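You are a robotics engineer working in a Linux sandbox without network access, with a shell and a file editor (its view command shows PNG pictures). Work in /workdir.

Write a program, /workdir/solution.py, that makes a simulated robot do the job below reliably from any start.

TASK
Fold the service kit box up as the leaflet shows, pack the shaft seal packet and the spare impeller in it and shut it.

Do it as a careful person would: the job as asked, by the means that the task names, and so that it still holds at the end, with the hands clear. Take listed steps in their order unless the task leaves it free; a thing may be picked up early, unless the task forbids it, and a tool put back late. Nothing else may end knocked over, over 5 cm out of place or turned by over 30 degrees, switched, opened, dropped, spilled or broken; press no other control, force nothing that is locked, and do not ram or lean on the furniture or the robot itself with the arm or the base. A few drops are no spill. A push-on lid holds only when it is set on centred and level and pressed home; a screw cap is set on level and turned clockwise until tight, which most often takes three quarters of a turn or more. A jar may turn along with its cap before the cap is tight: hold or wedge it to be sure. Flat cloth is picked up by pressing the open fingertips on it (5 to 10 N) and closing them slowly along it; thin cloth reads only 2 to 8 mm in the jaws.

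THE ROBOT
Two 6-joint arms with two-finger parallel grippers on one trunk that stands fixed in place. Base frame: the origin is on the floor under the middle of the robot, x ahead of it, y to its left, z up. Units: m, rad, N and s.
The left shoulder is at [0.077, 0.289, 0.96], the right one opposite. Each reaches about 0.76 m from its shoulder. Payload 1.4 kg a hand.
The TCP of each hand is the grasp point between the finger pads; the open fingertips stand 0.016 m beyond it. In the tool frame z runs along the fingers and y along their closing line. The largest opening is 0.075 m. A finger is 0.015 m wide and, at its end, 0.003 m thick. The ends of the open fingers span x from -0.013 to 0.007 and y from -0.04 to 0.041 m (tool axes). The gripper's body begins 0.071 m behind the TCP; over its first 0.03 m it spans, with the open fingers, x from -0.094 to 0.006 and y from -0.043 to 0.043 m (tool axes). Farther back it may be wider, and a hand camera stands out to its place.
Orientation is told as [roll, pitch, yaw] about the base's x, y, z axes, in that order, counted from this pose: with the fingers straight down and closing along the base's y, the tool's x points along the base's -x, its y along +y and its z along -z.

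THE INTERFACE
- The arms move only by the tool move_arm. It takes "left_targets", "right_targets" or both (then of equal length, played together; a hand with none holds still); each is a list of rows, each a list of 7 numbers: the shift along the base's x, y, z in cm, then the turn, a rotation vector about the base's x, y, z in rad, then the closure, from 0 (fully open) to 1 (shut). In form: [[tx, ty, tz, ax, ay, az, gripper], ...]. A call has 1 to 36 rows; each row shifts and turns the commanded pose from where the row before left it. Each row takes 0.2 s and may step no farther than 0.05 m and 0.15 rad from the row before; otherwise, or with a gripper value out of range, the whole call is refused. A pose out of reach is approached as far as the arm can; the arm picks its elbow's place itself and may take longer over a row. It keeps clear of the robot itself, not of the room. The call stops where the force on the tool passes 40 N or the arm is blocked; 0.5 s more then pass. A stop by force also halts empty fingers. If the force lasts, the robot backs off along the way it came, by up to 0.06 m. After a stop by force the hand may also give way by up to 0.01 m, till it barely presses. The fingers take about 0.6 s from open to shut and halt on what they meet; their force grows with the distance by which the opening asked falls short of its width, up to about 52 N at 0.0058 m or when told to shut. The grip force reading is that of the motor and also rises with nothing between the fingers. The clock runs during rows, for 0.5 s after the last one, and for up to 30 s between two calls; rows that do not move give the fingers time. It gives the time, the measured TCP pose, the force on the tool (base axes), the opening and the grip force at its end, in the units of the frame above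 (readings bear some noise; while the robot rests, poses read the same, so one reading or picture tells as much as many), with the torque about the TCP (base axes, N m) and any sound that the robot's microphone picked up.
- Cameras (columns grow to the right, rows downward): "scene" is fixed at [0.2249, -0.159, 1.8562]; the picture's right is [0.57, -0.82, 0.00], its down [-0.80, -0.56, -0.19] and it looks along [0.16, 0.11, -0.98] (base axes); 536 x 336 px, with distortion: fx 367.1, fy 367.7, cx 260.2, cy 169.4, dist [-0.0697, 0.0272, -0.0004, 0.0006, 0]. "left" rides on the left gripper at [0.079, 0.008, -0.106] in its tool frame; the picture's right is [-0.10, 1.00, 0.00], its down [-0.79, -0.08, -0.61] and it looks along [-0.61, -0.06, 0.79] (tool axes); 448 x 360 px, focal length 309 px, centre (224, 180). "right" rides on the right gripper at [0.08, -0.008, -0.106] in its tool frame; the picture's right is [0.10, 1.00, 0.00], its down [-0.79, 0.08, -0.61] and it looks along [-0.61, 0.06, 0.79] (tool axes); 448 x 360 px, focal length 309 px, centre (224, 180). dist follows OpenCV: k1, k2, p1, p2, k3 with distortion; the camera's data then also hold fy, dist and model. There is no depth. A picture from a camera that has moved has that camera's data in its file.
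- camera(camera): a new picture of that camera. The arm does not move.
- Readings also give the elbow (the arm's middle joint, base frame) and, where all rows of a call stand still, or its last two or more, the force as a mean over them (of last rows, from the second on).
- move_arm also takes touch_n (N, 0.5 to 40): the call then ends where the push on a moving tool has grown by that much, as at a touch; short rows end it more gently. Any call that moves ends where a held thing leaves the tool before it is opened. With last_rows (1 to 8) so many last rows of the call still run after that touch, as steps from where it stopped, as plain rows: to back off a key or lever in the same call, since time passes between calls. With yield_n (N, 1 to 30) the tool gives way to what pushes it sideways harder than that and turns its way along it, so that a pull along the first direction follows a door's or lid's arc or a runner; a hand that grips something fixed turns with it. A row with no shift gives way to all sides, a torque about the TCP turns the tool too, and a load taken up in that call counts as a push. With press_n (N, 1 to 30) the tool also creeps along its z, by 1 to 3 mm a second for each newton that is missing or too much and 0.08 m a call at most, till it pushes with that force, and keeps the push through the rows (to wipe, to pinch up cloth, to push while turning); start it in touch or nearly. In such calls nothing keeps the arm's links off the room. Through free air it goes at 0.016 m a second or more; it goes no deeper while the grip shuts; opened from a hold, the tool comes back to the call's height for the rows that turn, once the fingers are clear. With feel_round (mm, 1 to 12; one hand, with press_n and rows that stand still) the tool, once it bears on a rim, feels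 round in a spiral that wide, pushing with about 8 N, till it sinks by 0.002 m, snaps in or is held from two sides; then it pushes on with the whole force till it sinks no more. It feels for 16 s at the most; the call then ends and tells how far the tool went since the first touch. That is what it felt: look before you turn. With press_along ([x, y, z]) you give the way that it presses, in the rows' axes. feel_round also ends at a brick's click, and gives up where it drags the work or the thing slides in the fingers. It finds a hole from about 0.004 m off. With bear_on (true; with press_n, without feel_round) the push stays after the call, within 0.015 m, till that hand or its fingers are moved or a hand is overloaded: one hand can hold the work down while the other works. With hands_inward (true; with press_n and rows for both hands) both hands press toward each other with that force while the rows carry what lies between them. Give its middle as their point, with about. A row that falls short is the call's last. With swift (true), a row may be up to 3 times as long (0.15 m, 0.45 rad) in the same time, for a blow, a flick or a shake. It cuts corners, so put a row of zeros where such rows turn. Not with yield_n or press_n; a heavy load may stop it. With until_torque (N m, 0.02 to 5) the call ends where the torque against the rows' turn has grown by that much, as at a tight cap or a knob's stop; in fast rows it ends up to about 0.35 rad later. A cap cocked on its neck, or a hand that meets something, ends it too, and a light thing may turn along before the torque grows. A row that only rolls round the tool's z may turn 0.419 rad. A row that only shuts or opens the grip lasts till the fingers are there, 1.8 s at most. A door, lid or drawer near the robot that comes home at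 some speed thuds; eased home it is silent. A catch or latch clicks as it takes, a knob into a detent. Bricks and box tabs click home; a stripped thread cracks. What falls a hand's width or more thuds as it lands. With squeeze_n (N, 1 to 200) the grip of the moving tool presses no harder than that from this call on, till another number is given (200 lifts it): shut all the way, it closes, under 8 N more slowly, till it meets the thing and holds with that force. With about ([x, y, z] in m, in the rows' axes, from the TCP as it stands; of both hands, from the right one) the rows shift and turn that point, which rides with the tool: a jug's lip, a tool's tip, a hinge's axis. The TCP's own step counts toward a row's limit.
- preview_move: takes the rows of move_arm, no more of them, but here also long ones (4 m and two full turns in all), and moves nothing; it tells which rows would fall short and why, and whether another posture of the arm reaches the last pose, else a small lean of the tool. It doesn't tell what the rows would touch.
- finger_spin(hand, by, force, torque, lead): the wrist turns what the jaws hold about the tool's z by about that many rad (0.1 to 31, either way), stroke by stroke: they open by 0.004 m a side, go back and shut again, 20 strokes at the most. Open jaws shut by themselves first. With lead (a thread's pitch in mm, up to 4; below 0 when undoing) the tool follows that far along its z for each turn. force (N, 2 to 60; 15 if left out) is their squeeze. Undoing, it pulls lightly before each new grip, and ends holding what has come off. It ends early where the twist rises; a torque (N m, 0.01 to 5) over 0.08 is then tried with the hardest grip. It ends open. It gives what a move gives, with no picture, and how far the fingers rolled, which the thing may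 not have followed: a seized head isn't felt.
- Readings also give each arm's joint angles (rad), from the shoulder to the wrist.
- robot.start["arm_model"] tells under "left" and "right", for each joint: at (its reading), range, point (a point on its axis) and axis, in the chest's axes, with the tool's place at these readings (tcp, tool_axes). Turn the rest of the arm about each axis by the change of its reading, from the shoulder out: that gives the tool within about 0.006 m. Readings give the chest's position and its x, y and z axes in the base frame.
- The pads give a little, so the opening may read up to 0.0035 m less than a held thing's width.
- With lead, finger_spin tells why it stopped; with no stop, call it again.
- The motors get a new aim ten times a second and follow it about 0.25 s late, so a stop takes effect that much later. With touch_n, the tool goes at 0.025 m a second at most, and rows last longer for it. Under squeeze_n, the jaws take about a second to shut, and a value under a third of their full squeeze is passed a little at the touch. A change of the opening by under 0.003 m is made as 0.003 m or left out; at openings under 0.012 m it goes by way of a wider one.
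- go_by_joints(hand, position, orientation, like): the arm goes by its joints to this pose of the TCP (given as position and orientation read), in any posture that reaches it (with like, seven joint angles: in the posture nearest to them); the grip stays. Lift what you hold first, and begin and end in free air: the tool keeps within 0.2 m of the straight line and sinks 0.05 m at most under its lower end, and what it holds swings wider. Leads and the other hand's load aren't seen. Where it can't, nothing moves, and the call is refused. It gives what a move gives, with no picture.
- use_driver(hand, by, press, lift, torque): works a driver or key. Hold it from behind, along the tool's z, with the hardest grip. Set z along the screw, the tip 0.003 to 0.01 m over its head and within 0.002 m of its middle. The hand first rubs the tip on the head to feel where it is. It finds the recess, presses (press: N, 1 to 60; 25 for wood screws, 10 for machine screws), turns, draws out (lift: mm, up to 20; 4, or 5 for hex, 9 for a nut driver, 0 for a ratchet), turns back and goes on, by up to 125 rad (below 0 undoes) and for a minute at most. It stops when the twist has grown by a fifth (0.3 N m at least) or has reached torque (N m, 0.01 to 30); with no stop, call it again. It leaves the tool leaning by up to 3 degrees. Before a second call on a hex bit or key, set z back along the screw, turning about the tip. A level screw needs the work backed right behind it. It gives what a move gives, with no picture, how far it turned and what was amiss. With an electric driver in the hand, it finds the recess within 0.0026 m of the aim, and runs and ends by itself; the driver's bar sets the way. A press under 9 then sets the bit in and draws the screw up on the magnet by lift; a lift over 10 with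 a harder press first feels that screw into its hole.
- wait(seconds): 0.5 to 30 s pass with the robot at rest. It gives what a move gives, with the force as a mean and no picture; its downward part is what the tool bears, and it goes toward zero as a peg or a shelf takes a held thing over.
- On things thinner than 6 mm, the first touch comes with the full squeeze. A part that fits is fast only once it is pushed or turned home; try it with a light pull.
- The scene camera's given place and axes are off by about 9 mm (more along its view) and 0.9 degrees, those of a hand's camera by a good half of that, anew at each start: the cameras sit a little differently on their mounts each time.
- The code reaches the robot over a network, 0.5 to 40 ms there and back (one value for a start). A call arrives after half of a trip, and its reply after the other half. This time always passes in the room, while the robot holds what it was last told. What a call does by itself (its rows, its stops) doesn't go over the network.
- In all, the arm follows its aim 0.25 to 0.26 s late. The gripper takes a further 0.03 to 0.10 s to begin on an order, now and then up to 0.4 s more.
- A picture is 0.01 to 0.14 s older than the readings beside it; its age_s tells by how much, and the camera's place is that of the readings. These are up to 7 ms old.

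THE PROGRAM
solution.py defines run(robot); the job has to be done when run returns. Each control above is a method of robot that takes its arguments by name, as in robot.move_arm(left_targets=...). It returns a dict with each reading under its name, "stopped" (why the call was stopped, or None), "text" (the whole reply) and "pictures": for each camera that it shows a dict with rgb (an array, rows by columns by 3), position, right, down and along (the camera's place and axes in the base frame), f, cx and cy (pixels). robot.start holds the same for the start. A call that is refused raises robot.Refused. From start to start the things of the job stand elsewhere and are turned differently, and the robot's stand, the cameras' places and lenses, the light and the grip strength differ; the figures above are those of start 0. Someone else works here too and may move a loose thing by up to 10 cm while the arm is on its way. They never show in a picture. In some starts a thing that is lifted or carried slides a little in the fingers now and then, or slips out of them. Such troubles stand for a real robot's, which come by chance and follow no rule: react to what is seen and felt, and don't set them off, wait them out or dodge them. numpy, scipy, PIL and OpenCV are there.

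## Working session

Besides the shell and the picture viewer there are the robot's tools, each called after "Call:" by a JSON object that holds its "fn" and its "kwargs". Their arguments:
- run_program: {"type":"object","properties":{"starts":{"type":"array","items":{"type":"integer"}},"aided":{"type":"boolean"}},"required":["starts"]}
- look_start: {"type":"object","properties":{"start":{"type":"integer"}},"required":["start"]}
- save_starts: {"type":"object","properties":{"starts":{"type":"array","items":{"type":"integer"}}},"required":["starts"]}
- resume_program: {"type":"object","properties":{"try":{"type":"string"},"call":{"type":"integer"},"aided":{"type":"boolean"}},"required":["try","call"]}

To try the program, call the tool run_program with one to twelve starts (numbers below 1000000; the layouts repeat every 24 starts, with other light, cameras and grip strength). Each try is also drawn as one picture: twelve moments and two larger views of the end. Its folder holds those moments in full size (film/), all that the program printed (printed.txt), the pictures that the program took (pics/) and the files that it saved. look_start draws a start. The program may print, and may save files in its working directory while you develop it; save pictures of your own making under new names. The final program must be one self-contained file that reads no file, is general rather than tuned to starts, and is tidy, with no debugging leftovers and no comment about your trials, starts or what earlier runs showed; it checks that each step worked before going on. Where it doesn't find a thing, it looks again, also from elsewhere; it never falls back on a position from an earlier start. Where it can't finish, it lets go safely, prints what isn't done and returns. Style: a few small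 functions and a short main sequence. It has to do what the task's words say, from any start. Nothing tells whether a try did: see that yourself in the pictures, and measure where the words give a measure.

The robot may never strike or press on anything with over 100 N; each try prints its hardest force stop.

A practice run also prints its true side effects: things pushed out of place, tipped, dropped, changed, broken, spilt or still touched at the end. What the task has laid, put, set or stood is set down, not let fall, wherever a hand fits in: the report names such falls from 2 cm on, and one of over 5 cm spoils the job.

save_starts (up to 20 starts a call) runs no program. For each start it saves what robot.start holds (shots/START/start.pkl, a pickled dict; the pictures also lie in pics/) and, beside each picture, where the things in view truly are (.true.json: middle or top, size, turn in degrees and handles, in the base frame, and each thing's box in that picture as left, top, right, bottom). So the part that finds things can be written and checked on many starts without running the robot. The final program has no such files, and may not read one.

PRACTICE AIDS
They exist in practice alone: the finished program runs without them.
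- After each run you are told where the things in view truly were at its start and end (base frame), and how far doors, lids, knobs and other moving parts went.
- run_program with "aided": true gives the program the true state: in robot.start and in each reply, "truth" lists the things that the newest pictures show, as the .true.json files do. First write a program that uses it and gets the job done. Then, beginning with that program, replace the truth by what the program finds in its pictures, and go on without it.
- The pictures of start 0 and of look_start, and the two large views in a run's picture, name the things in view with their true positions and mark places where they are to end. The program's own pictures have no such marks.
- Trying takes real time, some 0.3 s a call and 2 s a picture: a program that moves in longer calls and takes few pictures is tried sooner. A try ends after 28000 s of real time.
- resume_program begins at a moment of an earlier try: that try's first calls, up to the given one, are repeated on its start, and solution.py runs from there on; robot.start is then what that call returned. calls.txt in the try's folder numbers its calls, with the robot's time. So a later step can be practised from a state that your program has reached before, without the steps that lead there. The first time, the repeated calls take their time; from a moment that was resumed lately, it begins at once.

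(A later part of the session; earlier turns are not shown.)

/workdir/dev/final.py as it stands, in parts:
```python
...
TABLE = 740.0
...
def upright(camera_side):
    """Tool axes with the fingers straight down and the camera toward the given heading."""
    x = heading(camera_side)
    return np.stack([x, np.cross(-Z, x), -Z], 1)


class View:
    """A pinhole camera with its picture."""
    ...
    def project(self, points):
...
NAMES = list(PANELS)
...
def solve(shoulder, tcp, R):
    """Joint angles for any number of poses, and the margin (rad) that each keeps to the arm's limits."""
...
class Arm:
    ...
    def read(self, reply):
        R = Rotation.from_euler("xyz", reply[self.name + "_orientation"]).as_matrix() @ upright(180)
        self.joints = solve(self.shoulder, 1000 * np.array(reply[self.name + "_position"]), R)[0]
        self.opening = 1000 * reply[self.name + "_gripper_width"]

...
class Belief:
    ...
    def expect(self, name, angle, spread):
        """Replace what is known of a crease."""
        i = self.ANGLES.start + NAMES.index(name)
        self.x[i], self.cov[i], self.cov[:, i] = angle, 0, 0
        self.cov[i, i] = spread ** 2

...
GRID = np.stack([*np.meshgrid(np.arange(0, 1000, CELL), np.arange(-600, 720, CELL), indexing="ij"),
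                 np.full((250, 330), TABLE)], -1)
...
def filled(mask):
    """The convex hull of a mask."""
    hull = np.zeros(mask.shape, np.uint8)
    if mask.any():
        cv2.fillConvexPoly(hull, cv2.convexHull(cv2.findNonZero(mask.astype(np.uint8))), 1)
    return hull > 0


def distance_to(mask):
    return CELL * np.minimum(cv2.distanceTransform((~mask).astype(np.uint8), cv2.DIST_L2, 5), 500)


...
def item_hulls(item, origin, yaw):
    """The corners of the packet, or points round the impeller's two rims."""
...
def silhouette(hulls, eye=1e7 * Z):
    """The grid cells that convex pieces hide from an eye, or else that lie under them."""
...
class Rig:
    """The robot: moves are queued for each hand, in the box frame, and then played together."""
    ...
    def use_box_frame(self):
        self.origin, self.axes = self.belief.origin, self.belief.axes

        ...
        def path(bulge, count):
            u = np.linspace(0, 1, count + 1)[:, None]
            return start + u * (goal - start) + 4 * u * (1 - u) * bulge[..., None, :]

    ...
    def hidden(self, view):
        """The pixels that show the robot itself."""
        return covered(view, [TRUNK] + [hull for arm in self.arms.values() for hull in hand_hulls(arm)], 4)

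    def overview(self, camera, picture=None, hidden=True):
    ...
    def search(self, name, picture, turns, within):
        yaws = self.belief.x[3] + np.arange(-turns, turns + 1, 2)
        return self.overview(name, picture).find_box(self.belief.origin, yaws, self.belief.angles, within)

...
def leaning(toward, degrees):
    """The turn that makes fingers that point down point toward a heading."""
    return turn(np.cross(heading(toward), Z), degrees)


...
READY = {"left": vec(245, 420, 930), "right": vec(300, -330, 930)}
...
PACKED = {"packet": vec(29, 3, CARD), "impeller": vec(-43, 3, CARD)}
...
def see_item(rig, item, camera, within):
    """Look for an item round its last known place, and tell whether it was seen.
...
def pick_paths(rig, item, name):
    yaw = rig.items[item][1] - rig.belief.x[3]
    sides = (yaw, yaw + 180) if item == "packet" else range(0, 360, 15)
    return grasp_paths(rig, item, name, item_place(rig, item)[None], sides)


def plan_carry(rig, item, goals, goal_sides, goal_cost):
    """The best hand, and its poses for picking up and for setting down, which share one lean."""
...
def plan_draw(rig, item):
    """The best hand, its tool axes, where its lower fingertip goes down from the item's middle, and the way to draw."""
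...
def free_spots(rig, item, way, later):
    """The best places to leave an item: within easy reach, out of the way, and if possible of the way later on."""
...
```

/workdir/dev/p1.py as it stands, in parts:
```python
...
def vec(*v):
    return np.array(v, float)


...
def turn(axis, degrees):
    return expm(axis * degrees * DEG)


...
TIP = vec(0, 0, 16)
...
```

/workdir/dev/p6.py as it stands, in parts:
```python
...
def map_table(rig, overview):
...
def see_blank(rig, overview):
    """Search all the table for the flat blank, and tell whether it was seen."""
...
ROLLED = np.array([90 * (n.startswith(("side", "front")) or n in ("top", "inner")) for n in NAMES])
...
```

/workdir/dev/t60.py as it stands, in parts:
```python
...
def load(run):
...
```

View /workdir/dev/out/m.png

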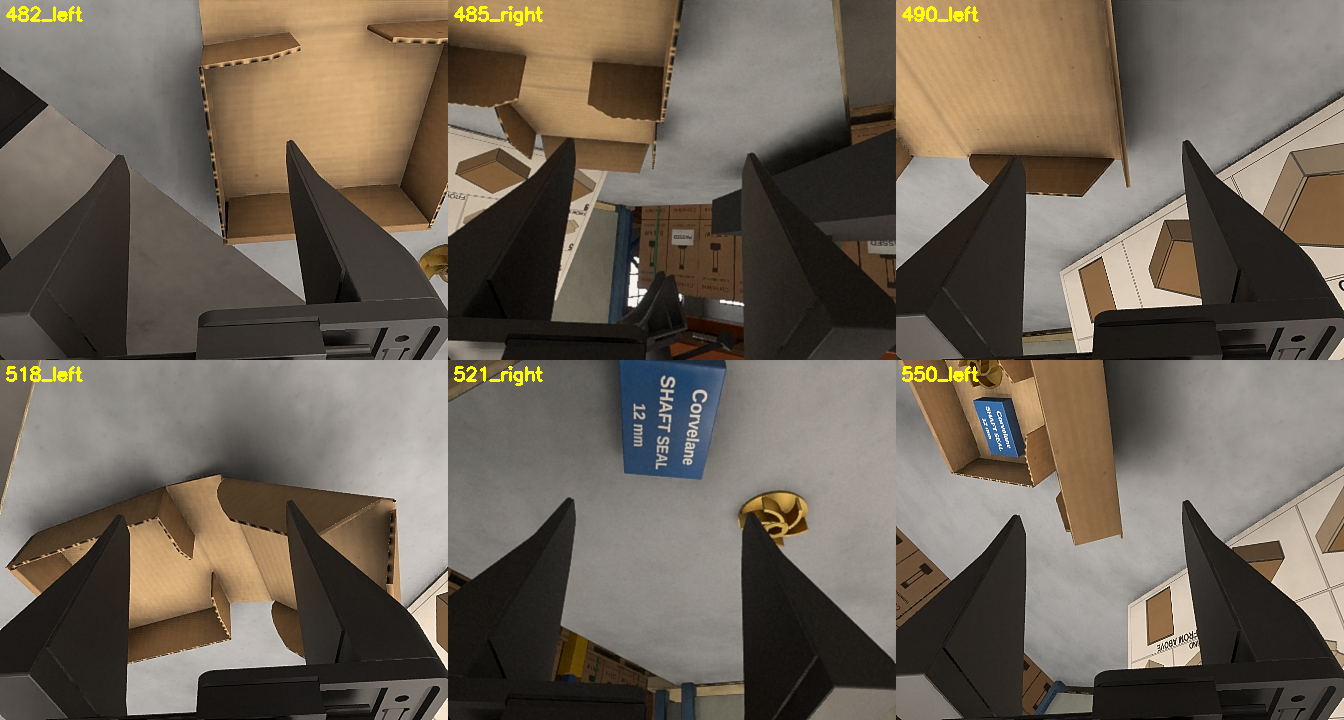

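```bash
cd /workdir/runs; python - <<'E'
import re,glob
for f in sorted(glob.glob('13[012]_start*/log.txt')):
    t=open(f).read()
    if '== wp' not in t or '== back' not in t: continue
    s=t[t.index('== wp'):t.index('== back')].split('\n')[1:]
    st={'bk':0,'ld':0}; out=[]
    for l in s:
        for k in st:
            m=re.search(r' '+k+r'=(-?\d+)',l.split('|')[0])
            if m: st[k]=int(m.group(1))
        if ' held' in l or ' lifted' in l: out.append(f"{l.split()[1][0].upper()}{st['bk']}/{st['ld']}")
        elif ' swept' in l: out.append(f"{st['bk']}/{st['ld']}")
    print(f[:14],' '.join(out[:9]),'..',out[-1])
E
sed -n '/== wp/,/== back/p' 132_start1323/log.txt | cut -c1-170
```

```text
130_start1218/ H48/11 L18/-1 18/-1 22/-1 28/2 33/4 38/6 44/8 50/10 .. H88/9
130_start1219/ H48/11 L18/0 18/0 22/0 27/2 32/4 38/6 45/8 50/10 .. H87/10
130_start1220/ H47/12 L18/-1 18/-1 23/1 28/2 33/4 38/6 44/8 50/10 .. H87/9
130_start1221/ H48/12 L18/0 18/0 22/0 27/2 32/3 38/6 44/8 50/10 .. H87/10
130_start1222/ H48/12 L18/0 18/0 23/0 28/2 34/4 39/6 44/8 51/10 .. H88/8
130_start1223/ H48/12 L18/0 18/0 23/1 28/1 33/4 39/6 44/8 50/10 .. H87/10
130_start1224/ H48/11 L18/-1 18/-1 22/-1 27/2 32/4 38/6 44/8 50/10 .. H86/10
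130_start1226/ H48/12 L18/0 18/0 24/1 28/2 33/4 39/6 44/8 50/10 .. H86/10
130_start1228/ H48/12 L18/0 18/0 22/0 27/2 32/4 38/6 44/8 50/10 .. H87/9
130_start1231/ H48/11 L18/0 18/0 22/0 27/1 32/4 38/6 44/8 50/10 .. H86/10
130_start1235/ H49/12 L19/0 19/0 23/0 29/2 34/4 39/6 45/8 51/10 .. H88/10
130_start1240/ H48/11 L18/-1 18/-1 22/-1 27/2 32/4 37/6 44/8 49/10 .. H87/9
131_start1300/ H49/11 L19/0 19/0 22/0 28/2 33/4 38/6 44/8 50/10 .. H87/10
131_start1301/ H49/12 L18/0 18/0 22/0 28/2 33/4 38/6 44/8 50/10 .. H86/10
131_start1302/ H48/12 L18/0 18/0 22/0 27/1 32/4 38/6 44/8 51/10 .. H88/10
131_start1303/ H48/11 L17/-1 17/-1 21/-1 26/1 32/4 37/6 43/8 49/10 .. H86/8
131_start1304/ H48/12 L18/0 18/0 21/0 27/2 32/4 38/6 45/8 50/10 .. H87/10
131_start1305/ H48/12 L18/0 18/0 22/0 27/1 32/4 38/6 44/8 50/10 .. H87/10
131_start1306/ H47/11 L18/0 18/0 21/0 26/1 32/4 37/6 43/8 49/10 .. H86/10
131_start1307/ H48/12 L18/0 18/0 22/0 27/1 32/4 38/6 44/8 51/9 .. H87/9
131_start1308/ H47/11 L18/0 18/0 21/0 26/1 32/4 38/6 44/8 50/10 .. H87/10
131_start1309/ H47/12 L18/-1 18/-1 22/-1 27/2 32/4 38/7 44/8 50/10 .. H87/10
131_start1310/ H48/12 L18/-1 18/-1 22/-1 28/2 33/4 38/6 44/8 50/10 .. H87/10
131_start1311/ H48/11 L17/-1 17/-1 22/-1 27/2 33/4 38/6 44/8 50/10 .. H87/8
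132_start1312/ H47/12 L17/-1 17/-1 22/-1 27/2 33/4 38/6 44/8 50/10 .. H88/9
132_start1313/ H48/11 L18/-1 18/-1 22/-1 28/2 33/4 38/6 44/8 50/10 .. H87/10
132_start1314/ H49/11 L19/0 19/0 22/0 27/1 32/4 38/6 44/8 51/9 .. H87/9
132_start1315/ H48/12 L19/0 19/0 21/0 26/1 32/4 38/6 44/8 50/10 .. H87/10
132_start1316/ H48/12 L18/-1 18/-1 22/-1 27/2 33/4 38/6 44/8 50/10 .. H87/10
132_start1317/ H48/12 L17/-1 17/-1 21/-1 27/2 32/4 38/6 44/8 50/10 .. H86/10
132_start1318/ H49/12 L18/-1 18/-1 23/-1 28/2 34/4 38/6 44/8 50/9 .. H87/9
132_start1319/ H48/12 L18/-1 18/-1 22/-1 28/2 33/4 38/6 44/8 51/10 .. H87/10
132_start1320/ H49/11 L18/-1 18/-1 22/-1 27/1 32/4 38/6 44/8 50/9 .. H87/9
132_start1321/ H48/11 L18/-1 18/-1 22/-1 28/2 33/4 38/6 45/8 51/10 .. H87/10
132_start1322/ H48/11 L18/-1 18/-1 22/-1 27/2 33/4 38/6 45/8 50/10 .. H87/10
132_start1323/ H48/12 L18/0 18/0 22/0 28/2 33/4 38/6 45/8 50/10 .. H86/10
435 == wp box[498   4 742] 39 t0 be-=88 s-=90 be+=87 w-=87 s+=89 fr=90 w+=95 fe-=90 tp=87 fe+=90 fl=74 in=92 | est[490.8  -3.8 740.9  38.7] s-=89 s+=88 fe-=90 fe+=90 be-=
bring back [490.8  -3.8  38.7] [421.6  47.6   8.8]
see packet scene [ 561.9 -225.2] 12 0.98
see impeller scene [ 628.7 -136.1] 0 0.95
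slide left 1.41 [-86.5  48.   26.5] [-21.9  83.4   0. ] -30
look left 0.97 [-0.1  0.2 -0. ]
441 nipped l:-88,52,22 P0,-0,1 w2.6 g21
442 hold l:-88,52,22 P0,-0,1 w2.6 g21
443 slid l:-72,169,27 P0,-0,-0 w2.6 g21 box[427  51 745] 9 t1
look left 0.93 [-1.6 -1.1 -0. ]
share 1.09 left (0, 180, -12) hold [-86.5 -28.8  26.5] [ 0.   6.4 -7.7] [-0.  -7.7 -6.4]
look right 0.9 [-1.1 -0.5 -0.2]
451 nipped r:-88,-29,25 P-0,-0,0 w2.6 g28 box[427  51 742] 10 t0
452 hold r:-89,-30,22 P-0,-1,-6 w2.6 g28
look left 0.98 [-1.  -1.  -0.3]
456 nipped l:-2,275,22 P0,-0,-3 w2.6 g23 fl=80
458 held l:-0,173,182 P0,-1,2 w2.6 g23 bk=48 ld=12 fl=62
459 lifted l:1,256,178 P0,0,0 w49.9 g0 bk=18 ld=-0 fl=70
left 0.96 (0, 180, 0, -27)
460 swept [  0.  262.9  43.2] [0. 0. 0.] l:0,264,43 P-0,-1,-2 w0.0 g10
461 swept [  0.  254.3  65.4] [-0.1  0.1 -0.3] l:1,254,68 P0,-1,-0 w0.0 g10 bk=22
462 swept [  0.  243.1  86.5] [-0.1  0.1 -0.7] l:1,243,89 P0,-1,-1 w0.0 g10 bk=28 ld=2
463 swept [  0.  229.4 106. ] [-0.2 -0.1 -1. ] l:1,231,109 P-0,-2,-3 w0.0 g10 bk=33 ld=4
464 swept [  0.  213.4 123.7] [-0.3 -0.2 -1.4] l:1,215,127 P-1,-3,-3 w0.0 g10 bk=38 ld=6
465 swept [  0.  195.4 139.4] [-0.3 -0.2 -1.9] l:-0,195,143 P-0,-2,-2 w0.0 g10 bk=45 ld=8
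466 swept [  0.  175.6 152.7] [-0.2 -0.2 -1.9] l:-1,176,153 P-0,-2,-3 w0.0 g10 bk=50 ld=10
467 swept [  0.  154.3 163.5] [-0.2 -0.3 -1.7] l:-1,156,162 P-0,-2,-2 w0.0 g10 bk=56
468 swept [  0.  131.9 171.6] [-0.1 -0.3 -1.6] l:-1,132,171 P-0,-1,-0 w0.0 g11 bk=64
469 swept [  0.  108.6 177. ] [-0.  -0.2 -1.4] l:-1,107,176 P0,-1,-1 w0.0 g10 bk=73 be-=89
470 swept [  0.   84.9 179.4] [ 0.  -0.2 -1.2] l:-0,84,178 P-0,-2,-2 w0.0 g10 bk=80 be+=89
471 swept [  0.   78.1 179.6] [ 0.1 -0.1 -1. ] l:-1,77,178 P0,-1,-1 w0.0 g10 bk=83
472 swept [  0.   66.1 179.6] [ 0.1  0.  -0.8] l:-0,65,178 P0,-1,-1 w0.0 g10 bk=86
473 swept [  0.   66.1 179.6] [ 0.1  0.1 -0.7] l:1,65,179 P0,-1,-1 w0.0 g10
474 swept [  0.   66.1 179.6] [-0.   0.2 -0.6] l:1,65,179 P0,-1,-1 w0.0 g11
475 held l:1,65,179 P0,-1,-1 w0.0 g10
peer left 0.96 [165.   0.]
coarse 45.0 look left 0.97 [ 2.5 -0.5  0.3]
measure back 41
482 == back box[427  51 741] 10 t0 bk=41 be-=88 s-=90 ld=0 be+=88 w-=87 s+=89 fr=90 w+=95 fe-=90 tp=87 fe+=90 fl=70 in=92 | est[422.7  42.3 740.8   8.7] s-=89 s+=90 fe-=9
```

```bash
cd /workdir/runs; ls 132_start1323/pics | grep png | tail -22 | tr '\n' ' '; python - <<'E'
import cv2,numpy as np,glob,json
def last(run,k):
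    return sorted(glob.glob(f'{run}/pics/*_left.png'))
a=last('132_start1323',0); print(a[-8:])
ims=[cv2.imread(f) for f in ['133_start2019/pics/518_left.png','133_start2019/pics/550_left.png']]
E
```

```text
451_right.png 454_left.png 479_left.png 483_scene.png 484_scene.png 486_left.png 493_left.png 496_right.png 501_left.png 529_left.png 533_right.png 537_right.png 542_right.png 546_right.png 548_right.png 550_right.png 554_right.png 560_right.png 564_right.png 566_left.png 612_scene.png 614_right.png ['132_start1323/pics/417_left.png', '132_start1323/pics/454_left.png', '132_start1323/pics/479_left.png', '132_start1323/pics/486_left.png', '132_start1323/pics/493_left.png', '132_start1323/pics/501_left.png', '132_start1323/pics/529_left.png', '132_start1323/pics/566_left.png']
```

```bash
cd /workdir/runs; python - <<'E'
import cv2,numpy as np,json
fs=['133_start2019/pics/490_left','133_start2019/pics/518_left','133_start2019/pics/550_left','132_start1323/pics/501_left','132_start1323/pics/529_left','132_start1323/pics/566_left']
ims=[cv2.imread(f+'.png') for f in fs]
for f in fs: d=json.load(open(f+'.json')); print(f,{k:np.round(v,3).tolist() for k,v in d.items() if k in('position','along')})
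cv2.imwrite('/workdir/dev/out/m.png',np.vstack([np.hstack(ims[:3]),np.hstack(ims[3:])]))
E
sed -n 443,470p 133_start2019/calls.txt | awk 'NR>1{printf "%s:%.1f ", $1,$2-p}{p=$2}'; echo; sed -n 454,481p 132_start1323/calls.txt | awk 'NR>1{printf "%s:%.1f ", $1,$2-p}{p=$2}'
```

```text
133_start2019/pics/490_left {'position': [0.275, 0.342, 0.917], 'along': [0.784, -0.08, -0.615]}
133_start2019/pics/518_left {'position': [0.207, 0.188, 1.003], 'along': [0.584, -0.166, -0.794]}
133_start2019/pics/550_left {'position': [0.293, 0.371, 1.047], 'along': [0.667, -0.347, -0.659]}
132_start1323/pics/501_left {'position': [0.275, 0.339, 0.92], 'along': [0.782, -0.086, -0.617]}
132_start1323/pics/529_left {'position': [0.209, 0.181, 1.002], 'along': [0.588, -0.16, -0.793]}
132_start1323/pics/566_left {'position': [0.293, 0.37, 1.045], 'along': [0.674, -0.346, -0.653]}
444:1.8 445:5.1 446:7.8 447:2.1 448:4.3 449:4.7 450:1.4 451:1.3 452:1.3 453:1.4 454:1.3 455:1.3 456:1.3 457:1.4 458:1.3 459:1.3 460:1.0 461:1.1 462:0.9 463:0.9 464:6.6 465:6.8 466:1.9 467:4.6 468:2.7 469:0.0 470:2.9 
455:1.7 456:5.5 457:7.7 458:2.2 459:4.3 460:4.8 461:1.4 462:1.3 463:1.3 464:1.3 465:1.3 466:1.4 467:1.3 468:1.3 469:1.3 470:1.4 471:0.9 472:1.1 473:0.9 474:0.9 475:6.6 476:6.8 477:1.9 478:4.6 479:2.7 480:0.0 481:2.9 
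```

View /workdir/dev/out/m.png

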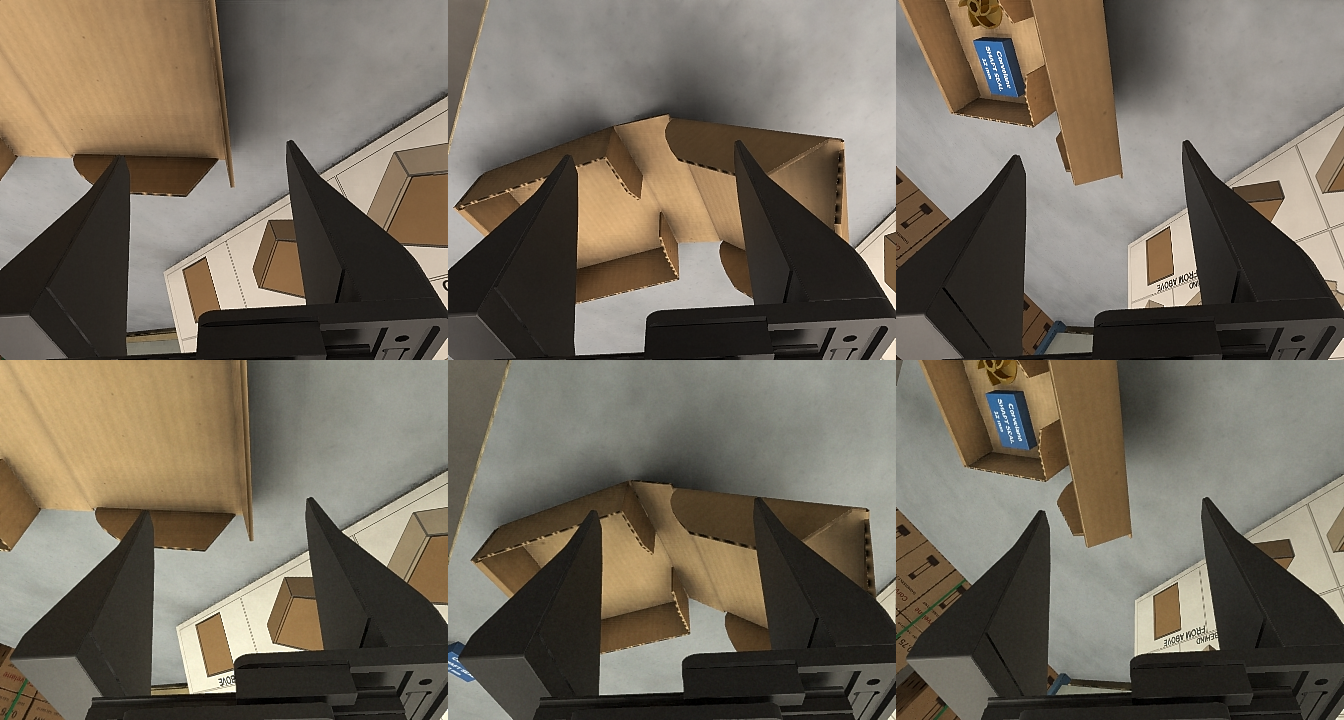

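```bash
cd /workdir/runs; python - <<'E'
import json,numpy as np,sys
sys.path.insert(0,'../dev')
from p1 import *
np.set_printoptions(precision=2,suppress=True)
for f,o,yaw in (('133_start2019/pics/485_right',(427,51,740),9),('132_start1323/pics/496_right',(427,51,740),10)):
    d=json.load(open(f+'.json')); A=np.stack([d[k] for k in('right','down','along')],1)
    M=np.array([[0.10,1,0],[-0.79,0.08,-0.61],[-0.61,0.06,0.79]]).T
    R=A@np.linalg.inv(M); tcp=1000*np.array(d['position'])-R@vec(80,-8,-106)
    B=turn(Z,yaw); print((tcp+R@TIP-o)@B, B.T@R[:,2], B.T@R[:,0])
E
grep -h -A1 "^share.*hold" 13[012]_start*/log.txt | grep -o "share.*hold \[ *-\?86.5.*" | grep "(-\?[0-9]*, [0-9]*, -\?[0-9]*) hold" >/dev/null; for f in 13[012]_start*/log.txt 12[789]_start*/log.txt; do sed -n '/== wp/,/== back/p' $f | grep "^share" | sed 's/share [0-9.]* //'; done | sort | uniq -c | sort -rn
```

```text
[-86.07  -9.79 125.79] [ 0.03  0.69 -0.72] [ 0.02 -0.72 -0.69]
[-86.04 -15.19 120.89] [ 0.03  0.69 -0.73] [ 0.02 -0.72 -0.68]
     20 left (0, 180, -12) hold [-86.5 -28.8  26.5] [ 0.   6.4 -7.7] [-0.  -7.7 -6.4]
      6 left (0, 180, -18) hold [-86.5 -28.8  26.5] [ 0.   6.4 -7.7] [-0.  -7.7 -6.4]
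      5 left (0, 180, -6) hold [-86.5 -28.8  26.5] [ 0.   6.4 -7.7] [-0.  -7.7 -6.4]
      4 left (0, 180, -18) hold [-86.5  -9.6  26.5] [ 0.   6.4 -7.7] [-0.  -7.7 -6.4]
      4 left (0, 180, -12) hold [-86.5  -9.6  26.5] [ 0.   6.4 -7.7] [-0.  -7.7 -6.4]
      1 share -0.48 left (-35, 180, -24) hold [-86.5 -28.8  26.5] [ 0.   6.4 -7.7] [-0.  -7.7 -6.4]
      1 left (35, 180, -24) hold [ 86.5 -28.8  26.5] [ 0.   6.4 -7.7] [-0.  -7.7 -6.4]
      1 left (0, 180, -6) hold [-86.5  -9.6  26.5] [ 0.   6.4 -7.7] [-0.  -7.7 -6.4]
      1 left (0, 180, -18) hold [86.5 -9.6 26.5] [ 0.   6.4 -7.7] [-0.  -7.7 -6.4]
      1 left (0, 180, -18) hold [ 86.5 -28.8  26.5] [ 0.   6.4 -7.7] [-0.  -7.7 -6.4]
```

```bash
cd /workdir/runs/133_start2025; ls pics | grep png | tail -75 | sed 's/.png//' | tr '\n' ' '; echo; tail -120 calls.txt | awk 'NR>1{printf "%s:%.1f%s ", $1,$2-p,($4=="move_arm"?"":substr($4,1,1))}{p=$2}'
```

```text
586_scene 587_scene 588_scene 589_scene 590_scene 591_scene 592_scene 593_scene 594_scene 595_scene 596_scene 597_scene 598_scene 599_scene 600_scene 601_scene 602_scene 603_scene 604_scene 605_scene 606_scene 607_scene 608_scene 609_scene 610_scene 611_scene 612_scene 613_scene 614_scene 615_scene 616_scene 617_scene 618_scene 619_scene 620_scene 621_scene 622_scene 623_scene 624_scene 625_scene 626_scene 627_scene 628_scene 629_scene 630_scene 631_scene 632_scene 633_scene 634_scene 635_scene 636_scene 637_scene 638_scene 639_scene 640_scene 641_scene 642_scene 643_scene 644_scene 645_scene 646_scene 647_scene 648_scene 649_scene 650_scene 651_scene 652_scene 653_scene 654_scene 655_scene 656_scene 657_scene 658_scene 659_scene 660_scene 
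492:7.8 493:2.1 494:4.3 495:5.0 496:1.3 497:1.3 498:1.3 499:1.3 500:1.4 501:1.3 502:1.3 503:1.3 504:1.4 505:1.3 506:0.9 507:1.1 508:1.0 509:0.9 510:6.5 511:6.8 512:1.9 513:4.6 514:3.4 515:0.0c 516:3.7 517:2.7 518:0.1c 519:2.7 520:3.1 521:5.2 522:0.0c 523:1.8 524:1.9 525:2.7 526:0.1c 527:2.3 528:2.0 529:2.9 530:1.8 531:0.0c 532:3.8 533:0.6c 534:0.8c 535:0.8c 536:0.7c 537:0.8c 538:0.8c 539:0.2c 540:0.2c 541:0.7c 542:0.8c 543:0.7c 544:0.8c 545:0.7c 546:0.8c 547:0.2c 548:0.2c 549:0.6c 550:0.8c 551:0.7c 552:0.8c 553:0.8c 554:0.8c 555:0.3c 556:0.2c 557:0.6c 558:0.8c 559:0.9c 560:0.8c 561:0.8c 562:0.8c 563:0.2c 564:0.3c 565:0.6c 566:0.8c 567:0.7c 568:0.8c 569:0.8c 570:0.7c 571:0.3c 572:0.3c 573:0.9c 574:1.0c 575:0.9c 576:1.0c 577:1.0c 578:1.0c 579:0.2c 580:0.3c 581:0.8c 582:0.9c 583:0.9c 584:1.0c 585:1.0c 586:1.0c 587:0.3c 588:0.2c 589:0.8c 590:1.0c 591:0.9c 592:1.0c 593:1.0c 594:1.0c 595:0.3c 596:0.3c 597:0.8c 598:1.0c 599:1.0c 600:0.9c 601:1.1c 602:0.9c 603:0.3c 604:0.3c 605:0.8c 606:1.0c 607:0.9c 608:0.9c 609:0.9c 610:1.1c 
```

View /workdir/runs/133_start2025/film.png

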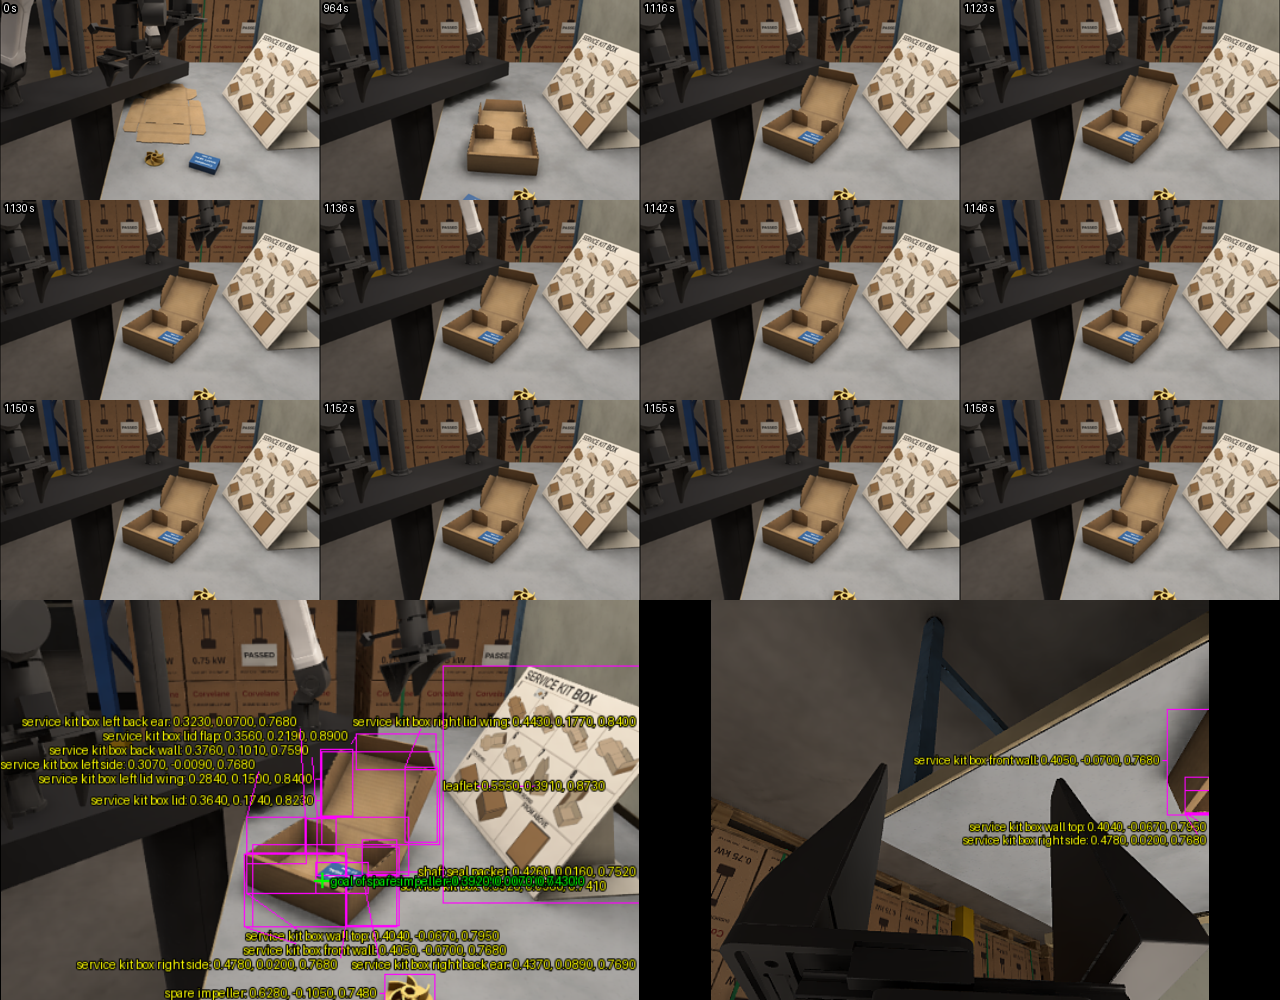

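```bash
cd /workdir/runs/133_start2025; ls pics | grep png | sed 's/.png//' | head -50 | tr '\n' ' '; echo;  ls pics | grep png | sed 's/.png//' | tail -100 | head -28| tr '\n' ' '; cat pics/586_scene.json; python - <<'E'
import cv2,numpy as np
ims=[cv2.imread(f'pics/{n}_scene.png') for n in ('003','586')]
cv2.imwrite('/workdir/dev/out/m.png',np.hstack(ims))
E
```

```text
000_left 000_right 000_scene 004_scene 006_left 009_left 011_left 014_left 016_left 020_right 023_right 025_right 027_right 030_right 034_right 036_scene 037_scene 038_scene 039_scene 041_right 043_right 046_scene 047_scene 048_scene 050_right 054_scene 055_scene 056_scene 057_scene 059_right 070_scene 071_scene 072_scene 073_scene 075_right 086_scene 087_scene 088_scene 089_scene 091_left 093_right 099_left 100_right 103_scene 104_scene 106_left 108_right 113_left 114_right 119_left 
438_left 442_scene 443_scene 445_left 452_left 455_left 458_right 483_right 488_right 491_left 516_left 519_scene 520_scene 522_left 529_left 532_right 537_left 564_right 568_right 572_right 576_right 581_right 583_scene 584_scene 585_scene 586_scene 587_scene 588_scene {"position": [0.8246, -0.4588, 1.1634], "right": [0.7149, 0.6992, 0.0], "down": [0.2912, -0.2977, -0.9092], "along": [-0.6357, 0.65, -0.4165], "f": 425.6, "cx": 260.2, "cy": 169.4, "fy": 426.3, "dist": [-0.0697, 0.0272, -0.0004, 0.0006, 0], "model": "radial", "age_s": 0.035}[ WARN:0@0.008] global loadsave.cpp:275 findDecoder imread_('pics/003_scene.png'): can't open/read file: check file path/integrity
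Traceback (most recent call last):
  File "<stdin>", line 3, in <module>
ValueError: all the input arrays must have same number of dimensions, but the array at index 0 has 1 dimension(s) and the array at index 1 has 3 dimension(s)
```

View /workdir/dev/out/m.png

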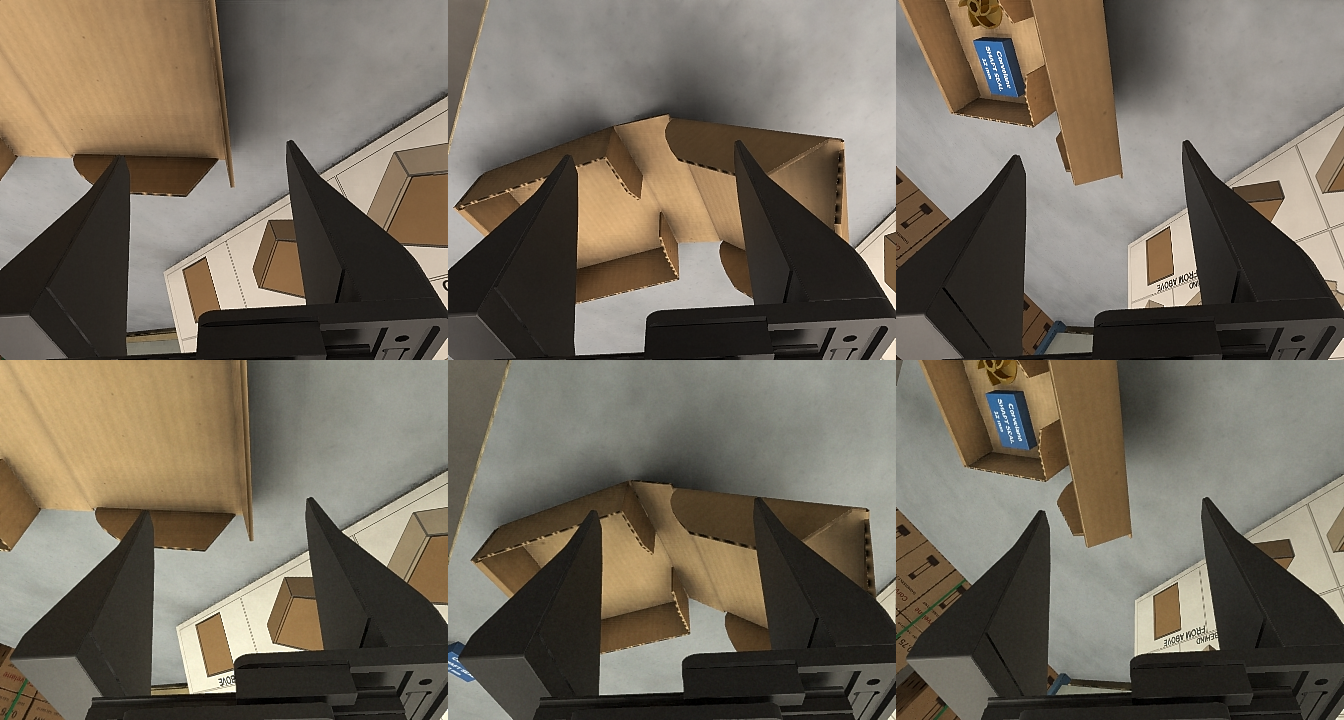

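```bash
cd /workdir/dev; ls ../shots | tr '\n' ' ' | cut -c1-400; echo; sed -n 1,60p dry.py
```

```text
0 1 10 101 11 12 125 13 14 149 15 16 17 173 18 19 197 2 20 21 22 221 23 24 245 25 269 29 293 3 317 341 365 389 39 4 413 437 45 461 48 485 49 5 53 6 7 77 8 9 

"dry run: python3 dev/dry.py CHECKPOINT stage... ; arms follow their aims exactly"
import sys; sys.path.insert(0,'/workdir/dev'); sys.path.insert(0,'/workdir')
import os, solution as S, pickle, collections, time
from solution import *
import p3,p4,p5,p6
class Fake:
    Refused=KeyError; wait=lambda s,**k:{}
    n=0; clock=0; T={}; last=collections.defaultdict(lambda:9.0)
def play(g,**o):
    g.secs+=0.5+0.2*max(len(a.rows) for a in g.arms.values())
    for h,a in g.arms.items():
        r=np.array([x for x,_ in a.rows]); a.rewind(a.state())
        if len(r):
            a,b=np.linalg.norm(r[:,:3],axis=1).max(),np.linalg.norm(r[:,3:6],axis=1).max()
            if a>5 or b>0.15: print('  ROW TOO LONG',h,a,b)
        arm=g.arms[h]; arm.joints=arm.aim; arm.opening=arm.width if arm.width>0 else 52 if sys._getframe(1).f_globals['__name__']=='p4' else 2.3
    gap=(cdist(*(balls_of(a.shoulder,a.sent,a.opening) for a in g.arms.values()))-RADII-RADII[:,None]).min()
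    if gap<int(os.environ.get('GAP',15)): print('  GAP',round(gap),sys._getframe(1).f_code.co_name,end=';')
    g.clicks+=sys._getframe(1).f_code.co_name=='click_tabs'
class OV:
    eye=1e7*Z
    def find_angle(s,b,p): return b.angle(p)
    def find_box(s,o,y,*a): return o,np.mean(y),1
    def find_item(s,i,o,*a,**k): return o,0,float(sys._getframe(2).f_code.co_name!='lid_angle')
Rig.play=play; Rig.picture=lambda g,c:None; Rig.look=lambda g,h,p=None,**k:(g.use_box_frame(),1)[1]; Rig.debug=lambda g,t,*a:t.startswith('SETB') and print(t); Rig.overview=lambda *a:OV()
g=pickle.load(open('/workdir/dev/ck/'+sys.argv[1]+'.pkl','rb'))[0]; g.robot=Fake(); g.packed={}; g.secs=0; g.clicks=0
for h,a in g.arms.items(): a.cal=g.belief.x[g.belief.CAL[h]]; a.rewind(a.state())
p4.see_item=p6.see_item=lambda *a:True
pr=print; p4.draw_in=lambda g,i:(lambda d:(pr("draw",i,d[1],round(d[0],2),d[4]),g.items.update({i:(g.items[i][0]+g.axes@d[4],g.items[i][1])})))(p4.plan_draw(g,i))
import builtins; builtins.print=lambda *a,**k: None if a and str(a[0]).startswith(('look','measure','inside','again')) else pr(*a,**k)
for n in sys.argv[2:]:
    t=time.time(); getattr(S,n+"_")(g); print("==",n,round(time.time()-t,1),round(g.secs),*[p[0][:2].round() for p in g.items.values()]); g.secs=0
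```

Call:
{"fn": "save_starts", "kwargs": {"starts": [2025,2019,2023]}}

```text
shots/2025: start.pkl, pics/000_scene.true.json, pics/000_right.true.json, pics/000_left.true.json
shots/2019: start.pkl, pics/000_scene.true.json, pics/000_right.true.json, pics/000_left.true.json
shots/2023: start.pkl, pics/000_scene.true.json, pics/000_right.true.json, pics/000_left.true.json
```

```bash
cd /workdir/dev; cat > t70.py <<'E'
import sys,json,pickle,cv2
from p6 import *
np.set_printoptions(precision=1,suppress=True)
def load(f):
    d=json.load(open(f+'.json')); d['rgb']=cv2.imread(f+'.png')[...,::-1]; return d
class R: start=pickle.load(open('../shots/2025/start.pkl','rb'))
g=Rig(R); P='../runs/133_start2025/pics/'
before=R.start['pictures']['scene']
for h,a in g.arms.items():
    a.joints=solve(a.shoulder,READY[h]-(leaning(0,15)@upright(180))@TIP,leaning(0,15)@upright(180))[0]
pic=load(P+'004_scene'); hidden=g.hidden_at_start
pic=dict(pic,rgb=np.where(hidden[...,None],pic['rgb'],before['rgb']))
print(see_blank(g,g.overview('scene',pic,hidden)),g.belief.pose)
true=vec(285,142,TABLE); g.scene_shift=(true-g.belief.origin)*[1,1,0]; g.belief.x[[0,1,3]]=285,142,40; g.use_box_frame()
map_table(g,g.overview('scene',pic,hidden))
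g.table=filled(g.table|(np.linalg.norm(GRID-vec(600,-130,TABLE),axis=2)<130))
g.table_depth = distance_to(~g.table) - distance_to(g.table)
ims=[]
for n,pose,ang in (('442',(485,0,39),{}),('519',(485,0,39),{'flap':72,'wing+':90,'wing-':88}),('586',(392,6,10),{'flap':72,'wing+':90,'wing-':88,'back':41})):
    g.belief.x[[0,1,3]]=pose; g.use_box_frame()
    for k,nm in enumerate(NAMES): g.belief.expect(nm,ang.get(nm,ROLLED[k] or 88*('back ear' in nm)),1)
    pic=load(P+n+'_scene'); g.picture=lambda c:pic
    g.items={'impeller':(vec(628,-105,TABLE),0)}
    see_item(g,'impeller','scene',1000)
    im=pic['rgb'][...,::-1].copy(); v=View(pic); uv=v.project(g.items['impeller'][0]); cv2.circle(im,tuple(uv.astype(int)),8,(0,0,255),2); ims.append(im)
g.items={'impeller':(vec(628,-105,TABLE),0)}
print(plan_carry(g,'impeller',PACKED['impeller'][None],(0,180),0)[:2],pick_paths(g,'impeller','right')[2].max(),plan_draw(g,'impeller')[:2], free_spots(g,'impeller',silhouette(item_hulls('impeller',*g.items['impeller'])),False))
cv2.imwrite('out/m.png',np.hstack(ims))
E
python t70.py
```

```text
True [280.7 141.9  39. ]
see impeller scene [226.8 165.3] 0 0.73
see impeller scene [695.8 274.5] 0 0.84
see impeller scene [696.1 274.9] 0 0.84
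(np.float64(0.5898894287501482), 'right') 0.8296248013876381 (np.float64(0.3793620484782483), 'right') [[ 512. -136.  740.]
 [ 512. -152.  740.]
 [ 512. -168.  740.]
 [ 496. -120.  740.]]
```

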